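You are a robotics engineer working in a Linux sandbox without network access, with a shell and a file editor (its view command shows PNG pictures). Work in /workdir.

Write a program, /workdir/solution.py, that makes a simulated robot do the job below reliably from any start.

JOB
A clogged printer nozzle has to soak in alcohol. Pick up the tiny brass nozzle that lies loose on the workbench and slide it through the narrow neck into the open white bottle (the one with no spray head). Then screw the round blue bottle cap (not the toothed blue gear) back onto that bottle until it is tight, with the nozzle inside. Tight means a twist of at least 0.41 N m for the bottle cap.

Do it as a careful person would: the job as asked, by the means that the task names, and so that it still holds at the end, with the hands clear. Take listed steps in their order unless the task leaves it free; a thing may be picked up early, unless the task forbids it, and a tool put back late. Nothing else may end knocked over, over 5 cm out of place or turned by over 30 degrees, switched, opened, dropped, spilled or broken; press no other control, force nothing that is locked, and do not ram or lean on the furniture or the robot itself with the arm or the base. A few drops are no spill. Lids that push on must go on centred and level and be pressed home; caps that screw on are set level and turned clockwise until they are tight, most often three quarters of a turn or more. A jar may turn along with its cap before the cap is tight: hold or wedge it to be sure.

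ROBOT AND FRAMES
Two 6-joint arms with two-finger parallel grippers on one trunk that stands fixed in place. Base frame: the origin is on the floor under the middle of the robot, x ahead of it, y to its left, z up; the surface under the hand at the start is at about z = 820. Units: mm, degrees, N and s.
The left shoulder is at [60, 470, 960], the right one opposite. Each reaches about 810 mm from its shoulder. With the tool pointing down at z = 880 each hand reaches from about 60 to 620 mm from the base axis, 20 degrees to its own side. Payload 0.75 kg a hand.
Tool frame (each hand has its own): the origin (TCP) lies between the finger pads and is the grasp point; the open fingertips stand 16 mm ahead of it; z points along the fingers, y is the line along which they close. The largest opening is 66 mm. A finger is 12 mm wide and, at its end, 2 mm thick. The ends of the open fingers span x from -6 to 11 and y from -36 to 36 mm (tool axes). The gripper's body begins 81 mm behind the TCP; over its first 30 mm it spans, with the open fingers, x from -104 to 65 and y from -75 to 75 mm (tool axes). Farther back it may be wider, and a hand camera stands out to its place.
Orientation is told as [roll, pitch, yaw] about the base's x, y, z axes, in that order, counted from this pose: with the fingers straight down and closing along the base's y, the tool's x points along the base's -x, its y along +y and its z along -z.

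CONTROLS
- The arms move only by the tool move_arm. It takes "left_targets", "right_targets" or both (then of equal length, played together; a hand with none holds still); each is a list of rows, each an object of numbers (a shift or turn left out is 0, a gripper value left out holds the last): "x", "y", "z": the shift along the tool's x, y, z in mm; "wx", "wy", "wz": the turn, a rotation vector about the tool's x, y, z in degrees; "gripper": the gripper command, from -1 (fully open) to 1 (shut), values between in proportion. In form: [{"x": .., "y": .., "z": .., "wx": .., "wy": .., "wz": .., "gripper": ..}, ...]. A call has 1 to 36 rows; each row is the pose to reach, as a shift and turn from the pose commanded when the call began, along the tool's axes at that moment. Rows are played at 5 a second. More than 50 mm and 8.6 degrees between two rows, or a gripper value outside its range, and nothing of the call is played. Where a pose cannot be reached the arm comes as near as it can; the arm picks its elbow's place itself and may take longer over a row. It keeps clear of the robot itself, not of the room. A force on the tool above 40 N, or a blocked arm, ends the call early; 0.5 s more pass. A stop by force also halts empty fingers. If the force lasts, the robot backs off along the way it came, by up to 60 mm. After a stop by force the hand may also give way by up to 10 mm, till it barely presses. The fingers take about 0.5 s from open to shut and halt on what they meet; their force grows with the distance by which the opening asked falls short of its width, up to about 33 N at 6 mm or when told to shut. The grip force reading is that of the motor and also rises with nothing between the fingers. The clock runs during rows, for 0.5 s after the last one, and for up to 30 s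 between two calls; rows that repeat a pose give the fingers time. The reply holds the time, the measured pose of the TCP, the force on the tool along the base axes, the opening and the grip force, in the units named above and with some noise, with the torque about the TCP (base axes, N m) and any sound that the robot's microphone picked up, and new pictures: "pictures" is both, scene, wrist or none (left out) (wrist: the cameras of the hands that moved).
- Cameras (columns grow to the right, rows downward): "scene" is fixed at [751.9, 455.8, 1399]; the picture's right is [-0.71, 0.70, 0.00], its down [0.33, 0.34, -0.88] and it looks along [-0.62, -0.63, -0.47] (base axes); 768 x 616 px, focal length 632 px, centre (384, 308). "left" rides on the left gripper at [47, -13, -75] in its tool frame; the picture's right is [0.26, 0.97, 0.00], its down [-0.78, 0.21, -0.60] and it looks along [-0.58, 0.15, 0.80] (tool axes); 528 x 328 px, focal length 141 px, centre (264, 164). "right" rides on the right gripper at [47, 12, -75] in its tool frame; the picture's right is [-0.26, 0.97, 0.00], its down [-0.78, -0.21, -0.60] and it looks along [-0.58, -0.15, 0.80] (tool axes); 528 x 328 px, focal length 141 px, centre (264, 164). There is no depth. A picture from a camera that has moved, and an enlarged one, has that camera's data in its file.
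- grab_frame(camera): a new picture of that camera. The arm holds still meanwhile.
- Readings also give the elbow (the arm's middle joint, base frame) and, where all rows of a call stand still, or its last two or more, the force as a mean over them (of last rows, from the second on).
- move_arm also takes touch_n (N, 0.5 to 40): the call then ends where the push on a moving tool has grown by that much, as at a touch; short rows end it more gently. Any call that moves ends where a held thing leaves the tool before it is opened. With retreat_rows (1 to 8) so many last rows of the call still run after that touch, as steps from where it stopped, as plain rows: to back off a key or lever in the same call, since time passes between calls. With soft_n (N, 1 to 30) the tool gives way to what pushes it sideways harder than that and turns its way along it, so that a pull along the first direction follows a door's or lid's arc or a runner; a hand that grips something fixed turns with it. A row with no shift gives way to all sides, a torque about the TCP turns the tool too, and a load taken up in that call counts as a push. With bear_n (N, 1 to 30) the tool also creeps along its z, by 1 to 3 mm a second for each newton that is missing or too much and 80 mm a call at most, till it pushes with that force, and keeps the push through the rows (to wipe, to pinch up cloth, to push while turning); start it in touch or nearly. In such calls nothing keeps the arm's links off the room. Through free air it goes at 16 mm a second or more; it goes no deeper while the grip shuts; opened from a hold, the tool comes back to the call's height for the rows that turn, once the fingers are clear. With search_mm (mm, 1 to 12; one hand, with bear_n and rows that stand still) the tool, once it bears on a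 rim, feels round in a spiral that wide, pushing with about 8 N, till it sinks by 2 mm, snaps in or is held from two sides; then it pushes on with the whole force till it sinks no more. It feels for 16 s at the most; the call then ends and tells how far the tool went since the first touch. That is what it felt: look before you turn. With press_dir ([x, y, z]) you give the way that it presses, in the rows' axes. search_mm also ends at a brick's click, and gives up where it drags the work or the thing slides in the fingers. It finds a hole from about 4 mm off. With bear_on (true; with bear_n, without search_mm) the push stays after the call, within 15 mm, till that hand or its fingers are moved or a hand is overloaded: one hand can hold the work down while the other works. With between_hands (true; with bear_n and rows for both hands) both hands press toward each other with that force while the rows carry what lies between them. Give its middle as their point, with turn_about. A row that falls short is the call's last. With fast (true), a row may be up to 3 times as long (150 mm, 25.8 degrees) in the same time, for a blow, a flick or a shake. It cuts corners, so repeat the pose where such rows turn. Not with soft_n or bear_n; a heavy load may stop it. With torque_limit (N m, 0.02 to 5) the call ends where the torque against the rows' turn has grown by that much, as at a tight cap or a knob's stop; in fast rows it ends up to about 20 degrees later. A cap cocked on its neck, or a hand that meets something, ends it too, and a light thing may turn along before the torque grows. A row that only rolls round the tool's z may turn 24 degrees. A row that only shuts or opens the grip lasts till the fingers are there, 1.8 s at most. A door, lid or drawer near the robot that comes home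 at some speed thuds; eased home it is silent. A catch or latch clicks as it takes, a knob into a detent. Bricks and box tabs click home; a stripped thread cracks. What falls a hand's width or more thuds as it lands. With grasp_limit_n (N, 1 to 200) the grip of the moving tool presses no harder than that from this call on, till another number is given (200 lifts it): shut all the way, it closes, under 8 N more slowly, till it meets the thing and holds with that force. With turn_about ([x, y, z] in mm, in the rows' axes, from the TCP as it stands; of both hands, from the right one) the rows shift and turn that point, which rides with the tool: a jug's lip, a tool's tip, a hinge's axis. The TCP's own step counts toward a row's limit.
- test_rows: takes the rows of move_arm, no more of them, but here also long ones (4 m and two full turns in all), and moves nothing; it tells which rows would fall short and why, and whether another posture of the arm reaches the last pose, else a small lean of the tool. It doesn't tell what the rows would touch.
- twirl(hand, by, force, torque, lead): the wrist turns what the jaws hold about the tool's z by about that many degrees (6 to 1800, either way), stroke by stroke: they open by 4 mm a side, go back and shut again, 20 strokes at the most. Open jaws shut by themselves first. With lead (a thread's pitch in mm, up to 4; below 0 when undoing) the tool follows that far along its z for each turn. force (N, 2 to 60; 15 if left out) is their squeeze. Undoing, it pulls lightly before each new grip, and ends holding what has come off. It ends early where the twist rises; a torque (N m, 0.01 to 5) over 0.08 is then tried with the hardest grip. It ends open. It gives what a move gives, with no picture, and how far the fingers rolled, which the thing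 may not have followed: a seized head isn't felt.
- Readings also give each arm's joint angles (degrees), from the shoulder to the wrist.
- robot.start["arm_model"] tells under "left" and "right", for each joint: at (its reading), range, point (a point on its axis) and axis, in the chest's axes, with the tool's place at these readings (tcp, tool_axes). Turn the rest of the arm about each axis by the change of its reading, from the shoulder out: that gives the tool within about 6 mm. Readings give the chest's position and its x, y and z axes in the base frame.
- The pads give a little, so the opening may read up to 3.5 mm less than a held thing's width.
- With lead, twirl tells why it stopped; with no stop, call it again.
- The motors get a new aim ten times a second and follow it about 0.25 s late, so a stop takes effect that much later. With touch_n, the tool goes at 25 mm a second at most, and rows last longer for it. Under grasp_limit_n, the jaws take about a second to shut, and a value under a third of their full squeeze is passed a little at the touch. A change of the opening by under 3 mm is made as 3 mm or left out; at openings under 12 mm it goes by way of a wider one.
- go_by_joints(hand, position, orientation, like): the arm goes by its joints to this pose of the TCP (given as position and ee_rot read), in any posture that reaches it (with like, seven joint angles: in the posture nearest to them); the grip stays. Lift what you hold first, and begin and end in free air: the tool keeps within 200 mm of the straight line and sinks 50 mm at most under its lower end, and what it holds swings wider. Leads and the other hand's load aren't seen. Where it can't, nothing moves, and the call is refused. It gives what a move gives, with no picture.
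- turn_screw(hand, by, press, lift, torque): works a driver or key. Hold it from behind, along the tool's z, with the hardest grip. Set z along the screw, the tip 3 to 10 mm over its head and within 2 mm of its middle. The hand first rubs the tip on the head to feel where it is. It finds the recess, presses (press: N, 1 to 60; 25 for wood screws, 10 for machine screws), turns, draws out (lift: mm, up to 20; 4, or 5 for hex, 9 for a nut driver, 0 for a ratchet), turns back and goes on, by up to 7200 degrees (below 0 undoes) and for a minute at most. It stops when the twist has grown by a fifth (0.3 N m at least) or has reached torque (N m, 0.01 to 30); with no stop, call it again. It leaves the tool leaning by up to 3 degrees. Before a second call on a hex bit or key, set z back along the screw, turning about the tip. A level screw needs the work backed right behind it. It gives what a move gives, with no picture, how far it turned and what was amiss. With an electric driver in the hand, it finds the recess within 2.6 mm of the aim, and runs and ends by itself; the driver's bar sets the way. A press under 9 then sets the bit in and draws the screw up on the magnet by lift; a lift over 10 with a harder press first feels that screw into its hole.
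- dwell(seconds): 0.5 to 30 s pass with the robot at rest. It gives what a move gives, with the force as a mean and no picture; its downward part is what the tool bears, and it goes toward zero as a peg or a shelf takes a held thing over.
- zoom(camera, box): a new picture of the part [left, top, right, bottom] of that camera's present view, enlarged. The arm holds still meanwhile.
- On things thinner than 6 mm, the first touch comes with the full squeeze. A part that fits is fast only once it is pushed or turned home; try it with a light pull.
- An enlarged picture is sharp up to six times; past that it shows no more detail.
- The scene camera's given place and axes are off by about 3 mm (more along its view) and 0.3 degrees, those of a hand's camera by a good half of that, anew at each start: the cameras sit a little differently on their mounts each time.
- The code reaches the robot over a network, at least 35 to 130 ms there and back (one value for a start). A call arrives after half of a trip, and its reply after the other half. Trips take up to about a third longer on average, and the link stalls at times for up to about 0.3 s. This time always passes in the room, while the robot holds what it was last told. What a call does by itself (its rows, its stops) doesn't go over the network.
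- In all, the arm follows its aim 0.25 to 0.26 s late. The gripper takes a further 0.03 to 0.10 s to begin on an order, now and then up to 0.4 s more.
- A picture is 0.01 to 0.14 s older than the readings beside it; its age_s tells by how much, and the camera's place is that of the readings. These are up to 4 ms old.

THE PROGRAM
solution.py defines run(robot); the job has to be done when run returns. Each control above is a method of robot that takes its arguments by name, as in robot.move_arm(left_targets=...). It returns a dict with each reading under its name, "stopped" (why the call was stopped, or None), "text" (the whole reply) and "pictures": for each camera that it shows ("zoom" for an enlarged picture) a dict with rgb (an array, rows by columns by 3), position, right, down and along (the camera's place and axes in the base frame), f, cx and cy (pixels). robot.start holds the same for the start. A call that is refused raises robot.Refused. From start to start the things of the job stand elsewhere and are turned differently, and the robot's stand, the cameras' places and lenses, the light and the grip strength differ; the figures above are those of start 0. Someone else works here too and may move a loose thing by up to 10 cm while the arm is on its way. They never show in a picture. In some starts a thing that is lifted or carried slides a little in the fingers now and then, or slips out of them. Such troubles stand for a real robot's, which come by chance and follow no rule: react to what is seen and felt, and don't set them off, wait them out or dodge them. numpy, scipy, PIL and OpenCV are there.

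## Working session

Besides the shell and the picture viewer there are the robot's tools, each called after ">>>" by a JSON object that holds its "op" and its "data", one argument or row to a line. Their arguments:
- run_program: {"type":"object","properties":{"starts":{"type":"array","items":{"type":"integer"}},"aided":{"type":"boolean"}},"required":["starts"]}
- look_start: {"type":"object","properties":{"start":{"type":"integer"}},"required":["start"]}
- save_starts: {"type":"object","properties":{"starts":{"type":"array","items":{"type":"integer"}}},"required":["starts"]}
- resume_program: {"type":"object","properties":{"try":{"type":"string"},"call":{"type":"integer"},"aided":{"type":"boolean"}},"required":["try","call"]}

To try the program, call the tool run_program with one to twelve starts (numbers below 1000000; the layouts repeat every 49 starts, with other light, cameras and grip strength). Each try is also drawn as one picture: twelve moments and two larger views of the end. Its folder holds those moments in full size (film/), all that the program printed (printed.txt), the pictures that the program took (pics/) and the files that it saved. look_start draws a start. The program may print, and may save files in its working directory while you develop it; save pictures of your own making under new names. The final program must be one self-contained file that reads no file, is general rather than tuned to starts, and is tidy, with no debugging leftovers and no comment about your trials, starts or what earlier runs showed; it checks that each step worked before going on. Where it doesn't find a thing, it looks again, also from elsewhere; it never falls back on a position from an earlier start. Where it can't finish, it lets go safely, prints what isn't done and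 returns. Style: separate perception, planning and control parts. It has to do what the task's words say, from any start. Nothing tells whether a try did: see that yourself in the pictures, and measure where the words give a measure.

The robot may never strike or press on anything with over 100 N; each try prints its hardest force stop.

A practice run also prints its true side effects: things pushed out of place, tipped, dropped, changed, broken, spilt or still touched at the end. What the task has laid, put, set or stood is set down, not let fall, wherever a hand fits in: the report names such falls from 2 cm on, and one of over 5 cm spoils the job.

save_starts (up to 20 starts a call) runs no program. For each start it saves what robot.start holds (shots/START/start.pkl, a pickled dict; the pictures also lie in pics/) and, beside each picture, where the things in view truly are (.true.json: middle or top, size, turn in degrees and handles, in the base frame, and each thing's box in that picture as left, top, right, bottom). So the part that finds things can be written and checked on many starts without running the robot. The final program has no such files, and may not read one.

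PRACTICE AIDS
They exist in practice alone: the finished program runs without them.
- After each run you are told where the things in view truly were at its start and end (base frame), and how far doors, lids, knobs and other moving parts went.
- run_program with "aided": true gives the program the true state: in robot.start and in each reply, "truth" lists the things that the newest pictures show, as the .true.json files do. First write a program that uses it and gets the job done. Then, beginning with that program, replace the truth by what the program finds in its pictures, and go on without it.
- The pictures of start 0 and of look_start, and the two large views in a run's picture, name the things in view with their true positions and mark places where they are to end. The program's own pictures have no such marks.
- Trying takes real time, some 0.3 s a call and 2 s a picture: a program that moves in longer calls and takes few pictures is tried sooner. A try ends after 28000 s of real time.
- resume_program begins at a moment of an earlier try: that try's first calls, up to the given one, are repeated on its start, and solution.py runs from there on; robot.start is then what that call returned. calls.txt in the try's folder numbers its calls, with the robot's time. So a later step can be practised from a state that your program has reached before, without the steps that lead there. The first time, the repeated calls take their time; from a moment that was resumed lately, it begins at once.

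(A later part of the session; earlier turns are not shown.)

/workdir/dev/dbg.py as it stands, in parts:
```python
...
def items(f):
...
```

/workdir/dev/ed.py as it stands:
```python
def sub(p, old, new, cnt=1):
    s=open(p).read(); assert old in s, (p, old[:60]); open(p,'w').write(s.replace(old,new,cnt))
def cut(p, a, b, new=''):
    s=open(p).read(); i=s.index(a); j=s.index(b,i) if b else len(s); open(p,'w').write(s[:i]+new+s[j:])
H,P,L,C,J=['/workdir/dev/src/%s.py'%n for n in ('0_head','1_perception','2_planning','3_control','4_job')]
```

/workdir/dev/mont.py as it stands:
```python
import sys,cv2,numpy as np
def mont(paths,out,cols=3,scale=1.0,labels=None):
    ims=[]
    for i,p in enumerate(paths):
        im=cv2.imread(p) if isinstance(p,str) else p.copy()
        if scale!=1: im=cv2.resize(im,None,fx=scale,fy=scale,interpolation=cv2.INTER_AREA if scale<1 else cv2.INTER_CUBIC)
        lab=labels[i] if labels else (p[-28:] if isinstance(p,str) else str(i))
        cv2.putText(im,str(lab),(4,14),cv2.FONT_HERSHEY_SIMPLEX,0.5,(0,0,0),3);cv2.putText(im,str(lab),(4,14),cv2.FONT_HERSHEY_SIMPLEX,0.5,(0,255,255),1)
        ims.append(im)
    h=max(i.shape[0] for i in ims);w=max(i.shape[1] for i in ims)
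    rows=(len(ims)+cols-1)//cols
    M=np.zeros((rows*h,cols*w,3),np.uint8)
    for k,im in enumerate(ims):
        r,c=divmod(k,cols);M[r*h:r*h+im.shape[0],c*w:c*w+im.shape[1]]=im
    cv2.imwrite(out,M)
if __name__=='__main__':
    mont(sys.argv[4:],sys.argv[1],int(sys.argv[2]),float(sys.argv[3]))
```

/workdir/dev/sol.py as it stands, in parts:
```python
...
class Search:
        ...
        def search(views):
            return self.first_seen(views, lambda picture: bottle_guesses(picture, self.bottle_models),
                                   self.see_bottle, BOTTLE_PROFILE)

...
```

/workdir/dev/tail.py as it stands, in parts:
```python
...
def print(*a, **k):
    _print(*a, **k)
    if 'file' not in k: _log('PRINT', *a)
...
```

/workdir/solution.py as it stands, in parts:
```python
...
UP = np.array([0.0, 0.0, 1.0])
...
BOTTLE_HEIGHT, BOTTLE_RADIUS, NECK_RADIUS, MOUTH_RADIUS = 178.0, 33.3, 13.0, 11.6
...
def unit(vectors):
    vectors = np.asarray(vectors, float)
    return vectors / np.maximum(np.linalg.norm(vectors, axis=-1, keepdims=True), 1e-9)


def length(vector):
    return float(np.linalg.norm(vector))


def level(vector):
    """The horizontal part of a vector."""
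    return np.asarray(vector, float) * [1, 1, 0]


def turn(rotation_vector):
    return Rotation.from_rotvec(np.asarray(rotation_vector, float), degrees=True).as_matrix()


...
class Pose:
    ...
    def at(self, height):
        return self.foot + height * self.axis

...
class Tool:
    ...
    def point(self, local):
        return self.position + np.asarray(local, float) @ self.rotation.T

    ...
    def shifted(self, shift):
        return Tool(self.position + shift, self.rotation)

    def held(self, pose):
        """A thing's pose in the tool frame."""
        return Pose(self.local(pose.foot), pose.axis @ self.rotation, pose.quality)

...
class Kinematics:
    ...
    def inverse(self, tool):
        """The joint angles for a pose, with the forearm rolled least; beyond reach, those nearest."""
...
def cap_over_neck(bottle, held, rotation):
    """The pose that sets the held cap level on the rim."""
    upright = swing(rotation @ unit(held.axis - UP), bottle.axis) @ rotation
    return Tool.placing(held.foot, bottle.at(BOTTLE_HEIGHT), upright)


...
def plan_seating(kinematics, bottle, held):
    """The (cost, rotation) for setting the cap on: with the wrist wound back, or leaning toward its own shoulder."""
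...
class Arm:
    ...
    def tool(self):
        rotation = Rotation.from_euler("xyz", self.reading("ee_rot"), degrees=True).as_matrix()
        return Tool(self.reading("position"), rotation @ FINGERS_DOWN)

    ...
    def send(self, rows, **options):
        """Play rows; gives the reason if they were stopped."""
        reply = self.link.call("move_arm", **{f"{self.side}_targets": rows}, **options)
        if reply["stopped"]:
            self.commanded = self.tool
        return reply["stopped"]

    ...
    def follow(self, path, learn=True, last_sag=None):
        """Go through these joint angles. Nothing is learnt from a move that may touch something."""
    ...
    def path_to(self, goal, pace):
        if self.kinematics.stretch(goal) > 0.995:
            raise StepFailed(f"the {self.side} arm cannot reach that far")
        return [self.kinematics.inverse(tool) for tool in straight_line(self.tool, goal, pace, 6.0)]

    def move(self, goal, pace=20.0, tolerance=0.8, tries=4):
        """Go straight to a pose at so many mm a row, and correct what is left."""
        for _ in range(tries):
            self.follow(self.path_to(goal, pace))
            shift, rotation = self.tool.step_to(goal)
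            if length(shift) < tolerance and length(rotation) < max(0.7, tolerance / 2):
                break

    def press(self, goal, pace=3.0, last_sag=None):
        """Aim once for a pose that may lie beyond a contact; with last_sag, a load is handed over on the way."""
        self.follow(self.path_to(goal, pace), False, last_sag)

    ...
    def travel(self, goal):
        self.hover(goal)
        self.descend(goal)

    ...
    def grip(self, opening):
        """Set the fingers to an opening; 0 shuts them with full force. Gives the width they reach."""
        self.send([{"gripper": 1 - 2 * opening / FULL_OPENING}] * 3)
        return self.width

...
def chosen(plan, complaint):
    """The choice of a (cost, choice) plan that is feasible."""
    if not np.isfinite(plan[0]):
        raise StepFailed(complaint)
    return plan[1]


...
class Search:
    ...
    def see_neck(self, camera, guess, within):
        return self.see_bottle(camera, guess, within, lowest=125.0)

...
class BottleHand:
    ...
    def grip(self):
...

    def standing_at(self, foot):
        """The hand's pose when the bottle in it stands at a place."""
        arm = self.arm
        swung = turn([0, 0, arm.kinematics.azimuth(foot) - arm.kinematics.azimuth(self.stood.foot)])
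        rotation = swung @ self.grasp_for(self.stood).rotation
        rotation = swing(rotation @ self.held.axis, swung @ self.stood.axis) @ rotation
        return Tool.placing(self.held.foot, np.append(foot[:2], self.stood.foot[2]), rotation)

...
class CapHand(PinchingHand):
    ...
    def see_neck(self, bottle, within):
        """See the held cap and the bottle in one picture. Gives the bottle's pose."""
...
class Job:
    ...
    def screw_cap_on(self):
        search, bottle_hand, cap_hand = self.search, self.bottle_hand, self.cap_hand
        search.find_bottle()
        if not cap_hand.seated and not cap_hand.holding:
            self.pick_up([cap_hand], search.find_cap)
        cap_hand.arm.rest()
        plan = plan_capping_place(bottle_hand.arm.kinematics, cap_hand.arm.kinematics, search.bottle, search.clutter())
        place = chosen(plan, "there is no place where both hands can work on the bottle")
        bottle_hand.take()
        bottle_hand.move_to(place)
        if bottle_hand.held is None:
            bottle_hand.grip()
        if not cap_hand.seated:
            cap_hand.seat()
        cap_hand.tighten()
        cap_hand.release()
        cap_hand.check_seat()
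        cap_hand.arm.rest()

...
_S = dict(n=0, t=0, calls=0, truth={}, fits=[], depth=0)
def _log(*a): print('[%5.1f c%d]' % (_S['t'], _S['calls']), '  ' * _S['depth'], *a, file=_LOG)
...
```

```bash
cd /workdir/dev && sed -n 108,147p ../runs/027_start58/log.txt | cut -c1-200; cat > seatst.py <<'EOF'
import glob,re,sys
import numpy as np
for d in sorted(glob.glob('/workdir/runs/*')):
    if int(d.split('/')[-1][:3])<int(sys.argv[1]): continue
    try: L=open(d+'/log.txt').read().split('\n')
    except: continue
    ins=False; offs=[]; zs=[]; t0=None
    for l in L:
        if '> seat' in l: ins=True; t0=t0 or float(l[1:6])
        if '> tighten' in l or '!! seat' in l: ins=False; t1=float(l[1:6])
        if ins and 'CAP-NECK' in l: offs.append([float(x) for x in re.search(r'CAP-NECK \[(.*?)\]',l).group(1).split()])
        if ins and 'TRUE alcohol' in l: zs.append(float(re.search(r'\[.*\[(.*?)\]',l).group(1).split(',')[2]))
    if not offs: continue
    o=np.array(offs)
    rim=[(o[i-1],o[i]) for i in range(1,len(o)) if -2.5<o[i,2]<-0.3]
    ok=[(o[i-1],o[i]) for i in range(1,len(o)) if o[i,2]<=-2.5 and o[i-1,2]>-2.5]
    print(d.split('/')[-1],'looks',len(o),'t %.0f'%(t1-t0),'bottle z',zs[:1],zs[-1:],'rim',len(rim),' '.join('%.1f'%np.hypot(*b[:2]) for a,b in rim[:6]),'| in',*[(a,b) for a,b in ok][:1])
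EOF
python seatst.py 22 | sed 's/array//g' | cut -c1-170
```

```text
[106.9 c95]      > confirm_bottle
[106.9 c96]        = fit_bottle #33 scene Pose([296.  -29.1 818. ] [ 0.2 -0.3 57.3] q0.91) moved [ 0.2 -0.6 -2. ]
[111.8 c99]        move l to [ 273.4   19.1 1009.5] err [-2.2 -0.3 -1.7] rot 0.6 w 65.9 q [ 65.   8. 130.  -0. -42.   0.]
[111.8 c100]         TRUE bottle cap [335.0, -377.0, 1113.0] 9 -110.0
[111.8 c100]      = fit_bottle #34 hand Pose([298.4 -21.4 816. ] [-0.4  0.7 57.3] q0.89) moved [ 0.9 10.4 -4. ]
[113.5 c101]        move l to [ 300.3  -25.4 1005.5] err [-1.2 -0.4 -4.5] rot 0.5 w 65.9 q [ 64.  16. 119.   0. -41.   0.]
[113.5 c102]      = fit_bottle #35 hand Pose([299.  -18.2 816.1] [-0.2 -0.3 57.3] q0.87) moved [1.3 0.3 0.2]
[115.0 c103]        move l to [301.3 -24.1 975.6] err [-0.7 -1.4  2.4] rot 0.2 w 65.9 q [ 64.  19. 120.   0. -44.  -0.]
[115.0 c104]      = fit_bottle #36 hand Pose([297.3 -16.9 817.1] [ 0.8 -1.5 57.3] q0.79) moved [ 1.  -2.3  0.9]
[116.7 c105]        move l to [301.4 -25.1 956.4] err [-0.8 -0.3 -0.3] rot 0.3 w 65.9 q [ 64.  22. 120.  -0. -46.   0.]
[116.7 c106]      = fit_bottle #37 hand Pose([297.  -17.1 817. ] [ 1.  -1.5 57.3] q0.81) moved [ 0.3 -0.3 -0.1]
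[116.7 c106]      > grip
[119.6 c107]          move l to [301.4 -25.4 926.3] err [ 0.6 -0.3  0. ] rot 0.2 w 65.9 q [ 64.  27. 120.  -0. -50.   0.]
[121.0 c108]          grip l 0 -> 60.5 force 32.6
[121.0 c109]           TRUE alcohol bottle [304.0, -15.0, 909.0] 1 -141.0
[121.0 c109]        = fit_bottle #38 hand Pose([297.4 -17.3 817.4] [ 0.9 -0.9 57.3] q0.76) moved [0.3 1.8 0.4]
[121.0 c109]    > carry [ -1.3 -30.3   0. ]
[125.8 c112]        move l to [302.1 -26.1 940.5] err [-0.1  0.2 -1.7] rot 0.2 w 60.5 q [ 64.  25. 120.  -0. -48.   0.]
[125.8 c113]         TRUE alcohol bottle [304.0, -15.0, 922.0] 0 -141.0
[125.8 c113]      = fit_bottle #39 hand Pose([297.2 -16.7 829.8] [ 1.  -1.1 57.3] q0.76) moved [0.  0.1 0. ]
[125.8 c113]        slid False Pose([109.5  -0.1   2.6] [-57.    0.3  -5.4] q0.76)
[127.7 c114]        move l to [301.3 -41.4 940.5] err [-2.2 -0.  -0.1] rot 0.5 w 60.5 q [ 65.  26. 117.   1. -46.  -0.]
[127.7 c115]         TRUE alcohol bottle [301.0, -30.0, 923.0] 0 -141.0
[127.7 c115]      = fit_bottle #40 hand Pose([293.9 -32.  831.4] [ 1.2 -1.2 57.3] q0.76) moved [-0.1 -0.   0. ]
[127.7 c115]        slid False Pose([109.5  -0.    2.6] [-57.    0.3  -5.4] q0.76)
[129.6 c116]        move l to [300.6 -56.6 940.5] err [-2.  -0.9 -0.3] rot 0.6 w 60.5 q [ 65.  28. 113.  -1. -45.   1.]
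[129.6 c117]         TRUE alcohol bottle [301.0, -46.0, 923.0] 1 -143.0
[129.6 c117]      = fit_bottle #41 hand Pose([294.5 -48.6 831.1] [ 0.7 -0.9 57.3] q0.77) moved [-0. -0.  0.]
[129.6 c117]        slid False Pose([109.5  -0.    2.6] [-57.    0.2  -5.4] q0.77)
[129.6 c117]    > set_down
[132.5 c118]        move l to [299.1 -57.6 925. ] err [-1.3 -1.1  1.5] rot 0.6 w 60.5 q [ 66.  30. 113.  -1. -47.   1.]
[135.9 c120]        grip l 66.0 -> 65.9 force 0.1
[135.9 c121]         TRUE alcohol bottle [301.0, -50.0, 909.0] 0 -143.0
[135.9 c121]      = fit_bottle #42 hand Pose([293.1 -50.5 816.8] [ 1.  -1.6 57.3] q0.72) moved [ 2.1 -2.5 -0.5]
[135.9 c121]    > grip
[137.4 c122]        move l to [297.5 -59.1 926. ] err [-2.1 -0.8 -0.3] rot 0.7 w 65.9 q [ 66.  30. 113.  -1. -47.   1.]
[138.8 c123]        grip l 0 -> 60.8 force 33.2
[138.8 c124]         TRUE alcohol bottle [299.0, -50.0, 909.0] 1 -143.0
[138.8 c124]         TRUE bottle cap [335.0, -377.0, 1113.0] 8 -110.0
[138.8 c124]      = fit_bottle #43 hand Pose([293.  -50.6 817.6] [ 0.2 -1.7 57.3] q0.74) moved [-2.4 -0.2  0.8]
022_start1 looks 8 t 25 bottle z [911.0] [911.0] rim 0  | in (([-0.3, -0.2,  3.8]), ([ 0. ,  0.7, -6.5]))
022_start12 looks 11 t 28 bottle z [909.0] [909.0] rim 0  | in (([-0.8, -0.7,  2.3]), ([-0. , -0.1, -7.4]))
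022_start17 looks 6 t 24 bottle z [910.0] [910.0] rim 0  | in (([-0.4,  0.5,  0.3]), ([-0.7,  0.3, -7.2]))
022_start3 looks 28 t 62 bottle z [909.0] [910.0] rim 3 0.7 1.6 1.4 | in (([ 0.2, -0.5,  2.2]), ([ 0.7,  0. , -7.5]))
023_start0 looks 61 t 112 bottle z [909.0] [909.0] rim 8 2.0 1.0 2.2 3.0 1.7 2.5 | in (([-0.2, -0.1,  3.4]), ([ 0.8, -0.4, -3.9]))
023_start2 looks 11 t 31 bottle z [909.0] [909.0] rim 0  | in (([ 0.8, -0.2,  2.9]), ([ 0.7,  0.1, -7.1]))
023_start4 looks 6 t 22 bottle z [909.0] [909.0] rim 0  | in (([0. , 0.2, 2.9]), ([ 0.2,  0.6, -6.6]))
023_start5 looks 11 t 27 bottle z [909.0] [909.0] rim 0  | in (([ 0.9, -0.6,  2.8]), ([ 0.2, -0.2, -7.3]))
023_start7 looks 11 t 28 bottle z [909.0] [909.0] rim 0  | in (([0.4, 0.5, 3.4]), ([ 0.5, -0.6, -8.5]))
024_start10 looks 36 t 75 bottle z [910.0] [909.0] rim 5 1.5 1.4 1.8 2.1 1.9 | in (([ 0.4, -0.1,  2.7]), ([ 0.6,  0.2, -6.9]))
024_start11 looks 35 t 71 bottle z [] [] rim 4 2.0 1.3 1.1 1.8 | in (([ 0.1, -0.1,  3.3]), ([-0.8,  0.3, -7.8]))
024_start13 looks 6 t 24 bottle z [909.0] [909.0] rim 0  | in (([-0.3, -0.3,  2.8]), ([ 0.2,  0.6, -4. ]))
024_start14 looks 16 t 36 bottle z [909.0] [909.0] rim 1 2.0 | in (([-0.4, -0.4,  2.7]), ([ 0.1,  0.6, -7.5]))
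024_start16 looks 14 t 35 bottle z [909.0] [909.0] rim 1 1.6 | in (([0.7, 0.3, 3.7]), ([ 0.3,  0.2, -7.6]))
024_start18 looks 9 t 27 bottle z [909.0] [909.0] rim 0  | in (([-0.1,  0.1,  2.9]), ([ 0.3,  0.7, -4. ]))
024_start19 looks 14 t 36 bottle z [909.0] [909.0] rim 1 1.5 | in (([-1.3,  0.7,  4.6]), ([-0.5,  1. , -4.6]))
024_start8 looks 11 t 29 bottle z [912.0] [914.0] rim 0  | in (([ 0.6, -0.6,  1.1]), ([ 0.7, -0.4, -7.1]))
025_start16 looks 7 t 27 bottle z [] [] rim 0  | in (([-0.1, -0.4,  2.2]), ([ 0. ,  0.3, -6.9]))
025_start20 looks 8 t 24 bottle z [909.0] [909.0] rim 0  | in (([-0.1, -0.4,  2.6]), ([-0.6,  0.3, -4.9]))
025_start21 looks 7 t 27 bottle z [909.0] [909.0] rim 0  | in (([-0.2, -0. ,  2.3]), ([ 0.5, -0.4, -5.7]))
025_start22 looks 11 t 31 bottle z [909.0] [910.0] rim 0  | in (([-0.4,  0.3,  1.9]), ([ 0. ,  0.4, -7. ]))
025_start23 looks 68 t 141 bottle z [909.0] [911.0] rim 9 2.8 1.9 3.0 2.7 2.3 1.4 | in (([-0.5, -0.7,  2.5]), ([ 0.9, -0.1, -5. ]))
025_start24 looks 10 t 28 bottle z [909.0] [909.0] rim 0  | in (([0.1, 0.5, 2.4]), ([-0.7,  0.6, -7.3]))
025_start25 looks 20 t 44 bottle z [909.0] [909.0] rim 2 1.1 2.2 | in (([-1.1, -0.4,  2.8]), ([-0.5, -0.3, -7. ]))
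025_start26 looks 9 t 28 bottle z [909.0] [909.0] rim 1 1.8 | in (([-0.2,  0.4,  3.5]), ([-0.8,  0.6, -2.7]))
026_start27 looks 39 t 83 bottle z [912.0] [912.0] rim 7 0.9 1.5 1.4 1.9 2.4 2.8 | in (([0.2, 0.2, 3.2]), ([ 0. , -0.3, -8.8]))
026_start28 looks 12 t 36 bottle z [909.0] [909.0] rim 1 1.7 | in (([0.5, 0.1, 3.1]), ([ 0.8,  0.1, -6.7]))
026_start29 looks 8 t 27 bottle z [909.0] [909.0] rim 0  | in (([0. , 0.4, 2.7]), ([-0.9, -0.1, -6. ]))
026_start30 looks 11 t 32 bottle z [909.0] [909.0] rim 0  | in (([-1.2, -1.1,  2.8]), ([-0.7, -0.7, -5.6]))
026_start31 looks 7 t 23 bottle z [909.0] [909.0] rim 0  | in (([ 0.1, -0. ,  2. ]), ([ 0.3, -0.2, -6.7]))
026_start32 looks 6 t 22 bottle z [909.0] [909.0] rim 0  | in (([-0. , -0.1,  2.9]), ([ 0.5, -0. , -7.4]))
026_start33 looks 6 t 20 bottle z [909.0] [909.0] rim 0  | in (([-0.4, -0.1,  1.5]), ([-0.1,  0.6, -5. ]))
026_start34 looks 6 t 21 bottle z [909.0] [909.0] rim 0  | in (([-0.2, -0.5,  1.5]), ([-0.2, -0.5, -7.6]))
027_start49 looks 6 t 23 bottle z [909.0] [909.0] rim 0  | in (([ 0.4, -0.4,  1.5]), ([ 0.2, -0.8, -6.2]))
027_start50 looks 12 t 33 bottle z [909.0] [909.0] rim 1 1.3 | in (([-0.1, -0.5,  3.6]), ([-0.1,  0.7, -7. ]))
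027_start51 looks 6 t 22 bottle z [912.0] [913.0] rim 0  | in (([ 0. , -0.6,  2.3]), ([-0. , -0.6, -7.6]))
027_start52 looks 8 t 27 bottle z [909.0] [909.0] rim 0  | in (([-0.1, -0.6,  2.1]), ([ 0.1,  0.7, -5.5]))
027_start53 looks 6 t 21 bottle z [909.0] [909.0] rim 0  | in (([-0.3, -0.2,  2.2]), ([ 0.2, -0.7, -8.1]))
027_start54 looks 7 t 22 bottle z [910.0] [909.0] rim 0  | in (([-0.3,  0.2,  2.7]), ([-0.9,  0.4, -6.7]))
027_start55 looks 7 t 22 bottle z [909.0] [909.0] rim 0  | in (([-0.6, -0.2,  3.1]), ([-1. ,  0.1, -6.9]))
027_start56 looks 24 t 58 bottle z [909.0] [909.0] rim 4 2.1 2.5 3.2 2.7 | in (([0.1, 0.1, 2.4]), ([ 0.3, -0.9, -7.4]))
027_start57 looks 9 t 27 bottle z [909.0] [909.0] rim 0  | in (([-0. , -0. ,  2.8]), ([-0.3,  0.2, -6.3]))
027_start58 looks 89 t 220 bottle z [911.0] [909.0] rim 15 1.5 2.2 2.6 3.1 2.6 2.1 | in (([ 0. , -0.2,  1.7]), ([ 0.6, -0.1, -5.9]))
```

```bash
cd /workdir && grep -l "search_mm" -r --include=*.py --include=calls.txt . | head -20; ls runs | head -40; head -5 runs/027_start58/calls.txt
```

```text
./runs/015_start6/solution.py
./runs/016_start6/solution.py
./runs/018_start15/solution.py
./runs/011_start6/solution.py
./runs/017_start6/solution.py
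./runs/018_start6/solution.py
003_start6
004_start6
004_start9
005_start6
006_start6
007_start6
008_start6
009_start6
010_start6
011_start6
012_start6
013_start6
014_start11
014_start16
014_start3
014_start8
015_start6
016_start6
017_start6
018_start15
018_start6
019_start15
019_start6
019_start9
020_start15
020_start6
020_start9
021_start11
021_start12
021_start15
021_start17
021_start3
022_start0
022_start1
022_start11
022_start12
022_start17
022_start3
023_start0
023_start11
1 0.1 s grab_frame
2 2.8 s zoom
3 3.6 s grab_frame
4 3.8 s zoom
5 5.7 s move_arm
```

```bash
cd /workdir && grep -n -B12 -A22 "search_mm" runs/018_start6/solution.py | cut -c1-170 | head -80; for r in 011_start6 015_start6 016_start6 017_start6 018_start6 018_start15; do echo == $r; grep -h -i -A3 "search\|sank\|felt\|spiral" runs/$r/printed.txt runs/$r/log.txt 2>/dev/null | cut -c1-220 | head -12; done
```

```text
994-        """Go up, across and down to a pose."""
995-        self.rise()
996-        self.swing_to(self.kinematics.raised(goal))
997-        self.move(goal, tolerance=2.0, tries=3)
998-
999-    def grip(self, opening):
1000-        """Set the fingers to an opening; 0 shuts them with full force. Gives the width they reach."""
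1001-        self.send([{"gripper": 1 - 2 * opening / FULL_OPENING}] * 3)
1002-        return self.width
1003-
1004-    def feel_for_opening(self):
1005-        """Bear down and feel round in a spiral till what is held sinks in."""
1006:        self.send([{}] * 10, bear_n=7, search_mm=4)
1007-        self.commanded = self.tool
1008-
1009-    def roll(self, angle, sink=0.0, **options):
1010-        """Turn about the tool's z, clockwise seen from behind, while going a little along it."""
1011-        count = int(abs(angle) / (5 if angle > 0 else 20)) + 1
1012-        rows = [{"wz": float(angle * share), "z": float(sink * share)} for share in np.linspace(0, 1, count + 1)[1:]]
1013-        self.commanded = Tool(self.commanded.point([0, 0, sink]), self.commanded.rotation @ turn([0, 0, angle]))
1014-        return self.send(rows + rows[-1:] * 2, **options)
1015-
1016-    @property
1017-    def roll_angle(self):
1018-        """How far the last joint is turned clockwise from its middle."""
1019-        return float(self.kinematics.sense * self.joints[5])
1020-
1021-    @property
1022-    def twist(self):
1023-        """The torque against a clockwise turn, in N m."""
1024-        return float(-self.reading("moment") @ self.tool.rotation[:, 2])
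1025-
1026-
1027-def straight_line(start, goal, pace, turn_pace):
1028-    """Evenly spaced poses from just after one pose up to another."""
== 011_start6
search right t 60.0 p [405.2, -88.8, 1007.2] rot [-0.1, -3.5, 47.5] F [8.9, 8.2, 7.3] M [-0.14, 0.45, 0.04] w 30.1 gf 32.9
search left t 60.0 p [401.8, -88.9, 937.3] rot [-9.0, -85.0, -43.0] F [0.7, -1.9, 1.6] M [0.39, 0.26, -0.03] w 63.4 gf 32.8
     ["right joints allow a turn about the tool's z of: [170.0, -170.0]", 'the right tool went since the first touch: [0.9, 2.9, -9.7]', 'stopped in row 10 (right hand): it sank and bears again, or is held from two sides
    [('bottle', [407.0, -89.0, 909.0], 1, -33.0), ('le cap', [407.0, -88.0, 997.0], 1, -88.0)]
turn right t 62.0 p [407.1, -89.8, 1006.5] rot [1.6, -3.9, 18.1] F [2.2, 0.9, 5.8] M [-0.34, -0.14, 0.06] w 30.0 gf 33.2
turn left t 62.0 p [403.0, -87.8, 936.9] rot [-8.6, -85.0, -43.2] F [0.0, -2.2, 0.2] M [0.27, 0.21, -0.03] w 63.4 gf 32.7
== 015_start6
[145.6 c127]         TEXT stopped in row 10 (right hand): it sank and bears again, or is held from two sides; the commanded pose is now the measured one
[145.6 c127]        felt Tool([ 368.1 -106.4 1008.9] z[ -1.9   1.3 -57.3])
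[146.5 c128]        move r to [ 368.1 -106.4 1007.1] err [-1.1 -0.8  9.3] rot 1.3 w 29.9 q [  48.   26.   62.    3.   95. -151.]
[146.5 c128]      !! seat_cap the cap did not go down to the thread
[146.5 c128]    !! screw_cap_on the cap did not go down to the thread
== 016_start6
== 017_start6
== 018_start6
== 018_start15
```

```bash
cd /workdir/dev && cat > e2.py <<'EOF'
from ed import *
sub(J,'''    def standing_at(self, foot):''','''    def steady(self):
        """Hold the bottle down on the bench."""
        if self.held is None:
            self.grip()
        self.arm.press(self.arm.tool.shifted(-3 * UP))

    def standing_at(self, foot):''')
sub(J,'''        if bottle_hand.held is None:
            bottle_hand.grip()
        if not cap_hand.seated:''','''        bottle_hand.steady()
        if not cap_hand.seated:''')
EOF
python e2.py && cat build.sh && cat > exp_seat.py <<'EOF'

# ---- seating experiment ----
_seat0 = CapHand.seat
def _bear(arm, goal, pace, bear):
    lean = arm.kinematics.inverse(arm.tool.shifted(-bear * UP)) - arm.joints
    keep = arm.sag; arm.sag = keep + lean
    try: arm.follow(arm.path_to(goal, pace), False)
    finally: arm.sag = keep
def _seat_exp(self):
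    arm, S = self.arm, dict(b=self.bottle, n=0)
    rotation = chosen(plan_seating(arm.kinematics, S['b'], self.held), "x")
    goal = lambda gap: cap_over_neck(S['b'], self.held, rotation).shifted(gap * S['b'].axis)
    offset = lambda: (arm.tool.point(self.held.foot) - S['b'].at(BOTTLE_HEIGHT)) @ S['b'].frame
    lateral = lambda: S['b'].frame @ level(offset())
    def look(w=4.0): S['b'] = self.see_neck(S['b'], w); S['n'] += 1
    arm.travel(goal(35)); look(25.0)
    rng = np.random.default_rng(int(abs(S['b'].foot[0]) * 10)); res = {}
    for k in range(24):
        strat = 'BCDE'[k % 4]
        for gap in (18, 8, 3):
            arm.move(goal(gap), pace=4.0, tolerance=1.5, tries=1); look()
        miss = turn([0, 0, rng.uniform(0, 360)]) @ [2.2, 0, 0]
        arm.press(goal(-7).shifted(miss), pace=1.5); look()
        if offset()[2] < -2.5: res.setdefault('direct', []).append(1)
        else:
            first, S['n'], t0, ok, trail = length(offset()[:2]), 0, _S['t'], False, []
            _log('STRAT', strat)
            for i in range(6 if strat != 'C' else 2):
                if strat == 'B': _bear(arm, arm.tool.shifted(-lateral() - 0.7 * unit(lateral())), 0.6, 4.0)
                if strat == 'E': _bear(arm, arm.tool.shifted(-lateral() - 0.7 * unit(lateral())), 0.6, 8.0)
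                if strat == 'C':
                    _log('  search', arm.send([{}] * 10, bear_n=6, search_mm=3)); arm.commanded = arm.tool
                if strat == 'D': arm.press(goal(-7).shifted(-0.7 * unit(lateral())), pace=1.5)
                look(); trail.append(length(offset()[:2]))
                if offset()[2] < -2.5: ok = True; break
            res.setdefault(strat, []).append('%s%d' % ('+' if ok else '-', S['n']) + '(%.1f)' % first)
        arm.press(arm.tool.shifted((8 - offset()[2]) * S['b'].axis)); look()
        arm.move(goal(28), pace=6.0, tries=1); look()
    for k, v in sorted(res.items()): print(k, *v)
    CapHand.seat = _seat0
    return _seat0(self)
CapHand.seat = _seat_exp
EOF
./build.sh && cat exp_seat.py >> ../solution.py
```

```text
cat /workdir/dev/src/[0-9]_*.py > /workdir/dev/sol.py
cat /workdir/dev/sol.py /workdir/dev/tail.py > /workdir/solution.py
```

>>> {"op": "run_program", "data": {
  "starts": [58,23],
  "aided": true
}}

```text
start 58: the program ran to its end; ended at 626 s after 553 calls; force stops 0; side effects: none; picture: runs/028_start58/film.png
truly, at the start (base frame, mm): brass nozzle middle [371.0, 217.0, 830.0], turned -161.0 degrees; alcohol bottle middle [304.0, -16.0, 909.0], turned -143.0 degrees; spray bottle trigger middle [593.0, -50.0, 1000.0], turned to -0.0 degrees (shut 0.0, open 20.0); bottle cap middle [360.0, -220.0, 828.0], turned -90.0 degrees; test cube middle [380.0, 262.0, 830.0], turned -90.0 degrees; alcohol spray bottle middle [600.0, -80.0, 932.0], turned -76.0 degrees
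truly, at the end (base frame, mm): alcohol bottle middle [300.0, -18.0, 909.0], turned -144.0 degrees; test cube middle [380.0, 262.0, 830.0], turned -90.0 degrees; caliper slider middle [539.0, 381.0, 830.0], slid to -0.0 (shut 0.0, open 130.0); bottle cap middle [300.0, -18.0, 994.0], turned -179.0 degrees; printed panel middle [575.0, 275.0, 830.0], turned -97.0 degrees; digital caliper middle [604.0, 373.0, 823.0], turned 0.0 degrees; printer plug middle [658.0, -360.0, 867.0], turned -90.0 degrees; lamp plug middle [658.0, -475.0, 867.0], turned -90.0 degrees; lamp head middle [544.0, -710.0, 977.0], turned to -0.0 degrees (shut 0.0, open 60.0); dryer plug middle [658.0, -245.0, 867.0], turned -90.0 degrees; paint brush middle [600.0, 530.0, 828.0], turned -14.0 degrees; sanding block middle [560.0, 145.0, 835.0], turned 22.0 degrees; spray bottle trigger middle [593.0, -50.0, 1000.0], turned to -0.0 degrees (shut 0.0, open 20.0)
truly, parts that move: spray bottle trigger turns from 0 (shut) to 20 (open) degrees: -0 at the start, -0 to -0 on the way, -0 at the end; lamp head turns from 0 (shut) to 60 (open) degrees: -0 at the start, -0 to -0 on the way, -0 at the end; caliper slider slides from 0 (shut) to 130 (open) mm: -0 at the start, -0 to -0 on the way, -0 at the end
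B +1(1.9) +3(2.4) +5(2.7)
C +1(1.9) +1(1.8) +1(2.4)
D +3(3.0) +1(1.3) +4(2.6)
E +1(1.1) +4(2.4) +1(1.2) +3(1.9)
direct 1 1 1 1 1 1 1 1 1 1 1
The nozzle is in the bottle, and the cap is on tight.

start 23: the program ran to its end; ended at 1068 s after 732 calls; force stops 6, the hardest at 51 N; side effects: ipa/cap is still touched; picture: runs/028_start23/film.png
truly, at the start (base frame, mm): brass nozzle middle [382.0, 3.0, 830.0], turned 80.0 degrees; alcohol bottle middle [446.0, -95.0, 909.0], turned -6.0 degrees; bottle cap middle [360.0, -170.0, 828.0], turned -90.0 degrees; spray bottle trigger middle [593.0, 0.0, 1000.0], turned to -0.0 degrees (shut 0.0, open 20.0); filament curl middle [530.0, 510.0, 827.0], turned 150.0 degrees; caliper slider middle [539.0, 431.0, 830.0], slid to -0.0 (shut 0.0, open 130.0); test cube middle [380.0, 232.0, 830.0], turned -90.0 degrees
truly, at the end (base frame, mm): alcohol bottle middle [443.0, -95.0, 909.0], turned -9.0 degrees; bottle cap middle [333.0, -377.0, 1116.0], turned -109.0 degrees; test cube middle [380.0, 232.0, 830.0], turned -90.0 degrees; caliper slider middle [539.0, 431.0, 830.0], slid to -0.0 (shut 0.0, open 130.0); filament curl middle [530.0, 510.0, 827.0], turned 150.0 degrees; printed panel middle [575.0, 325.0, 830.0], turned -97.0 degrees; lamp head middle [544.0, -660.0, 977.0], turned to -0.0 degrees (shut 0.0, open 60.0); digital caliper middle [604.0, 423.0, 823.0], turned 0.0 degrees; sanding block middle [560.0, 195.0, 835.0], turned 22.0 degrees; printer plug middle [658.0, -310.0, 867.0], turned -90.0 degrees; dryer plug middle [658.0, -195.0, 867.0], turned -90.0 degrees; paint brush middle [600.0, 580.0, 828.0], turned -14.0 degrees
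truly, parts that move: spray bottle trigger turns from 0 (shut) to 20 (open) degrees: -0 at the start, -0 to -0 on the way, -0 at the end; caliper slider slides from 0 (shut) to 130 (open) mm: -0 at the start, -0 to -0 on the way, -0 at the end; lamp head turns from 0 (shut) to 60 (open) degrees: -0 at the start, -0 to -0 on the way, -0 at the end
Setback: the neck does not show under the cap.
Setback: the neck does not show under the cap.
Setback: the neck does not show under the cap.
Setback: the neck does not show under the cap.
Setback: the neck does not show under the cap.
Setback: the neck does not show under the cap.
Not done: the cap is not on tight.
Setback: the right arm was stopped: stopped in row 5 (right hand): the force on the tool passed its limit at 45 N (the readings are from after the stop); the commanded pose is now the measured one.
Setback: the right arm was stopped: stopped in row 4 (right hand): the force on the tool passed its limit at 47 N (the readings are from after the stop); the commanded pose is now the measured one.
Setback: the right arm was stopped: stopped in row 4 (right hand): the force on the tool passed its limit at 45 N (the readings are from after the stop); the commanded pose is now the measured one.
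Setback: the right arm was stopped: stopped in row 4 (right hand): the force on the tool passed its limit at 45 N (the readings are from after the stop); the commanded pose is now the measured one.
Setback: the right arm was stopped: stopped in row 4 (right hand): the force on the tool passed its limit at 51 N (the readings are from after the stop); the commanded pose is now the measured one.
Setback: the right arm was stopped: stopped in row 4 (right hand): the force on the tool passed its limit at 51 N (the readings are from after the stop); the commanded pose is now the measured one.
Not done: a hand still holds something.
```

```bash
cd /workdir/dev && L=../runs/028_start23/log.txt; n=$(grep -n "!! screw_cap_on" $L | head -1 | cut -d: -f1); grep -c STRAT $L; sed -n "$((n-22)),$((n+2))p" $L | cut -c1-170; echo ...; n=$(grep -n "> put_down" $L | head -1 | cut -d: -f1); sed -n "$n,$((n+16))p" $L | cut -c1-200; grep -n "fit_bottle.*None" $L | cut -c1-60 | head -30
```

```text
9
[311.2 c238]      move r to [ 338.   -76.  1021.5] err [ 0.4 -1.1  0.7] rot 0.4 w 30.1 q [  58.   20.   70.   -8.   84. -148.]
[311.2 c239]       TRUE bottle cap [335.0, -68.0, 1016.0] 2 76.0
[311.2 c239]    = fit_held_cap #114 hand Pose([-2.2 -0.  17.7] [ 20.8   0.1 -53.4] q0.85)
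[311.2 c239]    = fit_bottle #115 hand Pose([338.4 -88.7 818.4] [ 0.2  3.9 57.2] q0.94) moved [0.1 0.7 0.3]
[311.2 c239]      CAP-NECK [ 0.4 -1.7  8.2] tilt [-4.3  9.2]
[312.9 c240]      move r to [ 338.1  -75.6 1016.9] err [-1.7  1.1  4.2] rot 0.7 w 30.1 q [  58.   20.   70.   -7.   83. -148.]
[312.9 c241]       TRUE bottle cap [332.0, -65.0, 1015.0] 2 76.0
[312.9 c241]    = fit_held_cap #116 hand Pose([-2.2 -0.  17.7] [ 20.8   0.4 -53.4] q0.79)
[312.9 c241]    = fit_bottle #117 hand Pose([338.6 -89.1 818.9] [ 0.2  4.  57.2] q0.94) moved [ 0.1 -0.1  0.4]
[312.9 c241]      CAP-NECK [-1.8  1.2  6.9] tilt [-3.7  9.5]
[316.4 c242]      move r to [ 339.8  -74.9 1007.3] err [ 1.2 -0.   5.7] rot 0.7 w 30.1 q [  58.   21.   71.   -8.   82. -148.]
[316.4 c243]       TRUE bottle cap [337.0, -66.0, 1007.0] 2 76.0
[316.4 c243]    = fit_held_cap #118 hand Pose([-2.2 -0.  17.7] [ 20.7   0.5 -53.4] q0.79)
[316.4 c243]    = fit_bottle #119 hand None
[316.4 c243]    = fit_bottle #120 hand Pose([335.6 -96.5 819.9] [ 1.8  8.1 56.7] q0.51) moved [ 1.7  4.6 -0.3]
[316.4 c243]      CAP-NECK [ 1.  -3.8 -1.4] tilt [0.3 7.7]
[316.4 c243]    STRAT E
[321.4 c245]       TRUE alcohol bottle [332.0, -68.0, 909.0] 1 -13.0
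[321.4 c245]       TRUE bottle cap [337.0, -64.0, 1007.0] 3 75.0
[321.4 c245]    = fit_held_cap #121 hand Pose([-2.1 -0.  17.8] [ 20.6   0.6 -53.5] q0.77)
[321.4 c245]    = fit_bottle #122 hand None
[321.4 c245]    = fit_bottle #123 hand None
[321.4 c245]    !! screw_cap_on the neck does not show under the cap
[321.4 c245]  PRINT Setback: the neck does not show under the cap.
[321.4 c245]  > step_back
...
[976.6 c690]  > put_down
[976.6 c690]  > put_down
[976.6 c690]  > put_down
[984.0 c693]       TEXT stopped in row 5 (right hand): the force on the tool passed its limit at 45 N (the readings are from after the stop); the commanded pose is now the measured one
[984.0 c693]    !! put_down the right arm was stopped: stopped in row 5 (right hand): the force on the tool passed its limit at 45 N (the readings are from after the stop); the commanded pose is now t
[984.0 c693]  PRINT Setback: the right arm was stopped: stopped in row 5 (right hand): the force on the tool passed its limit at 45 N (the readings are from after the stop); the commanded pose is now 
[984.0 c693]  > step_back
[984.0 c693]    > release
[986.7 c694]      move r to [ 386.5 -161.6 1051.9] err [-2.8 -0.5 -4.6] rot 2.0 w 30.1 q [44. 18. 69. -1. 94. -0.]
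[990.6 c696]      move r to [ 335.8 -380.5 1125. ] err [ 0.7  0.9 -0.6] rot 0.6 w 30.1 q [ 18. -15.  94.   0.  97.  -0.]
[990.6 c696]    > leave
[990.6 c696]  > put_down
[990.6 c696]  > put_down
[990.6 c696]  > put_down
[997.7 c699]       TEXT stopped in row 4 (right hand): the force on the tool passed its limit at 47 N (the readings are from after the stop); the commanded pose is now the measured one
[997.7 c699]    !! put_down the right arm was stopped: stopped in row 4 (right hand): the force on the tool passed its limit at 47 N (the readings are from after the stop); the commanded pose is now t
[997.7 c699]  PRINT Setback: the right arm was stopped: stopped in row 4 (right hand): the force on the tool passed its limit at 47 N (the readings are from after the stop); the commanded pose is now 
75:[ 65.3 c62]        = fit_bottle #23 hand None
370:[316.4 c243]    = fit_bottle #119 hand None
377:[321.4 c245]    = fit_bottle #122 hand None
378:[321.4 c245]    = fit_bottle #123 hand None
505:[426.9 c320]    = fit_bottle #166 hand None
506:[426.9 c320]    = fit_bottle #167 hand None
637:[548.1 c397]    = fit_bottle #212 hand None
638:[548.1 c397]    = fit_bottle #213 hand None
709:[623.4 c447]    = fit_bottle #231 hand None
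710:[623.4 c447]    = fit_bottle #232 hand None
816:[729.5 c511]    = fit_bottle #264 hand None
817:[729.5 c511]    = fit_bottle #265 hand None
1035:[878.8 c626]    = fit_bottle #342 hand None
1036:[878.8 c626]    = fit_bottle #343 hand None
```

```bash
cd /workdir/dev && python dbg.py 28_23 116,117,119,122,166,212 400 w; L=../runs/028_start23/log.txt; grep -n "fit_held_cap" $L | awk 'NR%9==1' | cut -c1-120 | head -14
```

```text
167:[169.7 c144]        = fit_held_cap #50 hand Pose([ 1.3 -0.3 18.3] [ -0.3   0.6 -57.3] q0.99)
267:[248.8 c205]    = fit_held_cap #80 hand Pose([ 1.3  0.1 18.5] [ -1.9  -0.9 -57.3] q0.84)
318:[292.0 c223]    = fit_held_cap #98 hand Pose([ 0.4 -0.2 17.1] [ 10.    0.3 -56.4] q0.79)
364:[312.9 c241]    = fit_held_cap #116 hand Pose([-2.2 -0.  17.7] [ 20.8   0.4 -53.4] q0.79)
457:[403.9 c300]    = fit_held_cap #145 hand Pose([-2.  -0.3 17.7] [ 19.9   1.8 -53.7] q0.74)
499:[423.6 c318]    = fit_held_cap #163 hand Pose([-1.9 -0.6 17.7] [ 18.8   3.1 -54. ] q0.86)
587:[510.7 c377]    = fit_held_cap #191 hand Pose([-1.8 -0.7 17.7] [ 17.8   3.5 -54.3] q0.86)
629:[530.4 c395]    = fit_held_cap #209 hand Pose([-1.7 -0.6 17.8] [ 17.5   3.  -54.5] q0.94)
767:[693.8 c493]    = fit_held_cap #245 hand Pose([-1.7 -0.5 17.3] [ 17.6   2.2 -54.5] q0.94)
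815:[729.5 c511]    = fit_held_cap #263 hand Pose([-1.9 -0.5 17.5] [ 17.3   1.6 -54.6] q0.85)
907:[823.6 c576]    = fit_held_cap #291 hand Pose([-1.9 -0.4 17.4] [ 17.1   1.  -54.7] q0.91)
953:[843.0 c594]    = fit_held_cap #309 hand Pose([-1.8 -0.3 17.3] [ 16.8   0.6 -54.8] q0.85)
999:[862.2 c612]    = fit_held_cap #327 hand Pose([-1.8 -0.2 17.3] [ 16.8   0.3 -54.8] q0.85)
```

View /workdir/dev/m1.png

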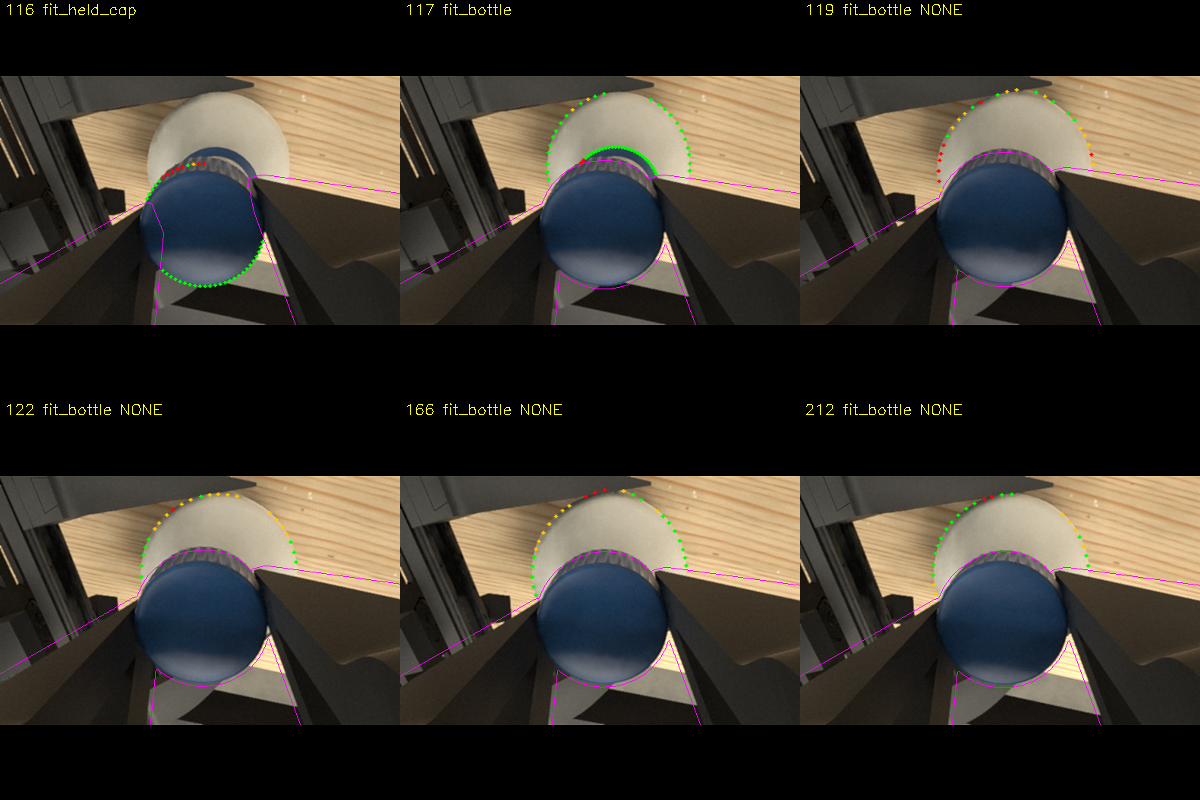

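```bash
cd /workdir/dev && cat > strat.py <<'EOF'
import re,sys,numpy as np
for d in sys.argv[1:]:
    L=open('/workdir/runs/%s/log.txt'%d).read().split('\n'); cur=None; held=None; out=[]; last=None
    for l in L:
        m=re.search(r'fit_held_cap.*Pose\(\[(.*?)\] \[(.*?)\]',l)
        if m: held=float(m.group(2).split()[0])
        m=re.search(r'CAP-NECK \[(.*?)\]',l)
        if m:
            o=[float(x) for x in m.group(1).split()]
            if cur is not None:
                if o[2]>3: out.append(cur); cur=None
                else: cur.append('%.1f/%.1f/h%.0f'%(np.hypot(*o[:2]),o[2],held))
            last='%.1f/%.1f/h%.0f'%(np.hypot(*o[:2]),o[2],held)
        if 'STRAT' in l: cur=[l.split()[-1],last,'>']
        if '!! screw' in l:
            if cur: out.append(cur+['LOST'])
            break
    print(d)
    for c in out: print('  ',*c)
EOF
python strat.py 028_start58 028_start23; grep -n "make_room" ../runs/028_start23/log.txt | head -3; grep -n -A3 "> approach" ../runs/028_start23/log.txt | cut -c1-150 | tail -5
```

```text
028_start58
   D 3.0/-0.9/h-0 > 2.5/-1.3/h-1 2.0/-1.4/h-1 1.3/-5.4/h-0
   C 1.9/-0.2/h-0 > 0.1/-10.1/h-1
   E 1.1/-0.8/h-2 > 1.2/-7.1/h-1
   B 1.9/-1.3/h-1 > 0.8/-3.1/h-1
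   E 2.4/-0.3/h-1 > 2.1/-0.4/h-1 1.8/-0.4/h-1 0.8/-1.7/h-2 0.9/-6.4/h-1
   B 2.4/-1.4/h-2 > 2.3/-1.4/h-2 0.8/-2.3/h-2 0.9/-4.8/h-1
   D 1.2/-0.6/h-2 > 0.4/-4.9/h-2
   E 1.2/-0.9/h-1 > 0.1/-10.1/h-3
   C 1.8/-1.5/h-3 > 0.3/-9.2/h-0
   E 1.8/-1.1/h0 > 1.7/-1.3/h1 1.4/-1.7/h1 0.5/-3.4/h0
   B 2.7/-0.9/h1 > 2.4/-1.0/h0 2.2/-1.1/h0 2.1/-1.1/h0 1.1/-1.3/h1 0.6/-2.7/h1
   C 2.4/-1.7/h0 > 0.4/-9.3/h1
   D 2.6/-1.8/h1 > 2.4/-1.8/h1 2.0/-1.4/h1 1.8/-1.7/h1 0.6/-8.4/h1
028_start23
   B 1.3/-0.6/h-2 > 1.2/-6.9/h-2
   C 3.3/-0.9/h-2 > 3.4/-1.9/h-0 1.2/-9.0/h12
   D 2.1/-0.2/h10 > 1.7/-0.1/h10 0.3/-5.7/h10
   E 3.9/-1.4/h21 > LOST
78:[ 65.3 c62]      > make_room Pose([ 381.2 -172.   820. ] [ 0.   0.  57.3] q0.00)
--
144:[144.5 c122]      > approach Pose([ 381.2 -172.   820. ] [ 0.   0.  57.3] q0.00)
145-[144.5 c122]        = plan (0.00, R[z[  0.    0.  -57.3] x[-42. -39.   0.]])
146-[146.9 c123]          grip r 50.0 -> 49.7 force 0.0
147-[149.5 c124]        > confirm_bottle
```

```bash
cd /workdir/dev && cat > exp_seat.py <<'EOF'

# ---- seating experiment ----
_seat0 = CapHand.seat
def _seat_exp(self):
    arm, S = self.arm, dict(b=self.bottle, n=0)
    CapHand.seat = _seat0
    rotation = chosen(plan_seating(arm.kinematics, S['b'], self.held), "x")
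    goal = lambda gap: cap_over_neck(S['b'], self.held, rotation).shifted(gap * S['b'].axis)
    offset = lambda: (arm.tool.point(self.held.foot) - S['b'].at(BOTTLE_HEIGHT)) @ S['b'].frame
    lateral = lambda: S['b'].frame @ level(offset())
    def look(w=4.0):
        try: S['b'] = self.see_neck(S['b'], w)
        except StepFailed: pass
        S['n'] += 1
    arm.travel(goal(35)); look(25.0)
    res = {}
    for k in range(14):
        strat = 'PQ'[k % 2]
        _log('STRAT', strat)
        bias, S['n'], ok = np.zeros(3), 0, False
        arm.move(goal(18), pace=4.0, tolerance=1.5, tries=2); look()
        for i in range(6):
            if strat == 'P':
                if i == 0: arm.move(goal(8), pace=4.0, tolerance=1.5, tries=2); look()
                for _ in range(4):
                    arm.move(goal(3).shifted(bias), pace=3.0, tries=1); look()
                    if length(lateral() - bias) < 0.6: break
                arm.press(arm.tool.shifted(-(offset()[2] + 7) * S['b'].axis), pace=1.5)
            else:
                for gap in (10, 5):
                    arm.move(goal(gap).shifted(bias), pace=3.0, tries=1); look()
                arm.follow([arm.kinematics.inverse(goal(gap).shifted(bias)) for gap in np.linspace(offset()[2] - 1.5, -7, 8)], False)
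            look()
            if offset()[2] < -2.5: ok = True; break
            bias = bias - 0.5 * lateral()
            arm.press(arm.tool.shifted(((6 if strat == 'P' else 16) - offset()[2]) * S['b'].axis)); look()
        res.setdefault(strat, []).append('%s%d/%d' % ('+' if ok else '-', i + 1, S['n']))
        arm.press(arm.tool.shifted((8 - offset()[2]) * S['b'].axis)); look()
        arm.move(goal(30), pace=6.0, tries=1); look()
    for k, v in sorted(res.items()): print(k, *v)
    print('held', self.held.axis * 57.3)
    return _seat0(self)
CapHand.seat = _seat_exp
EOF
./build.sh && cat exp_seat.py >> ../solution.py
```

```text
(no output)
```

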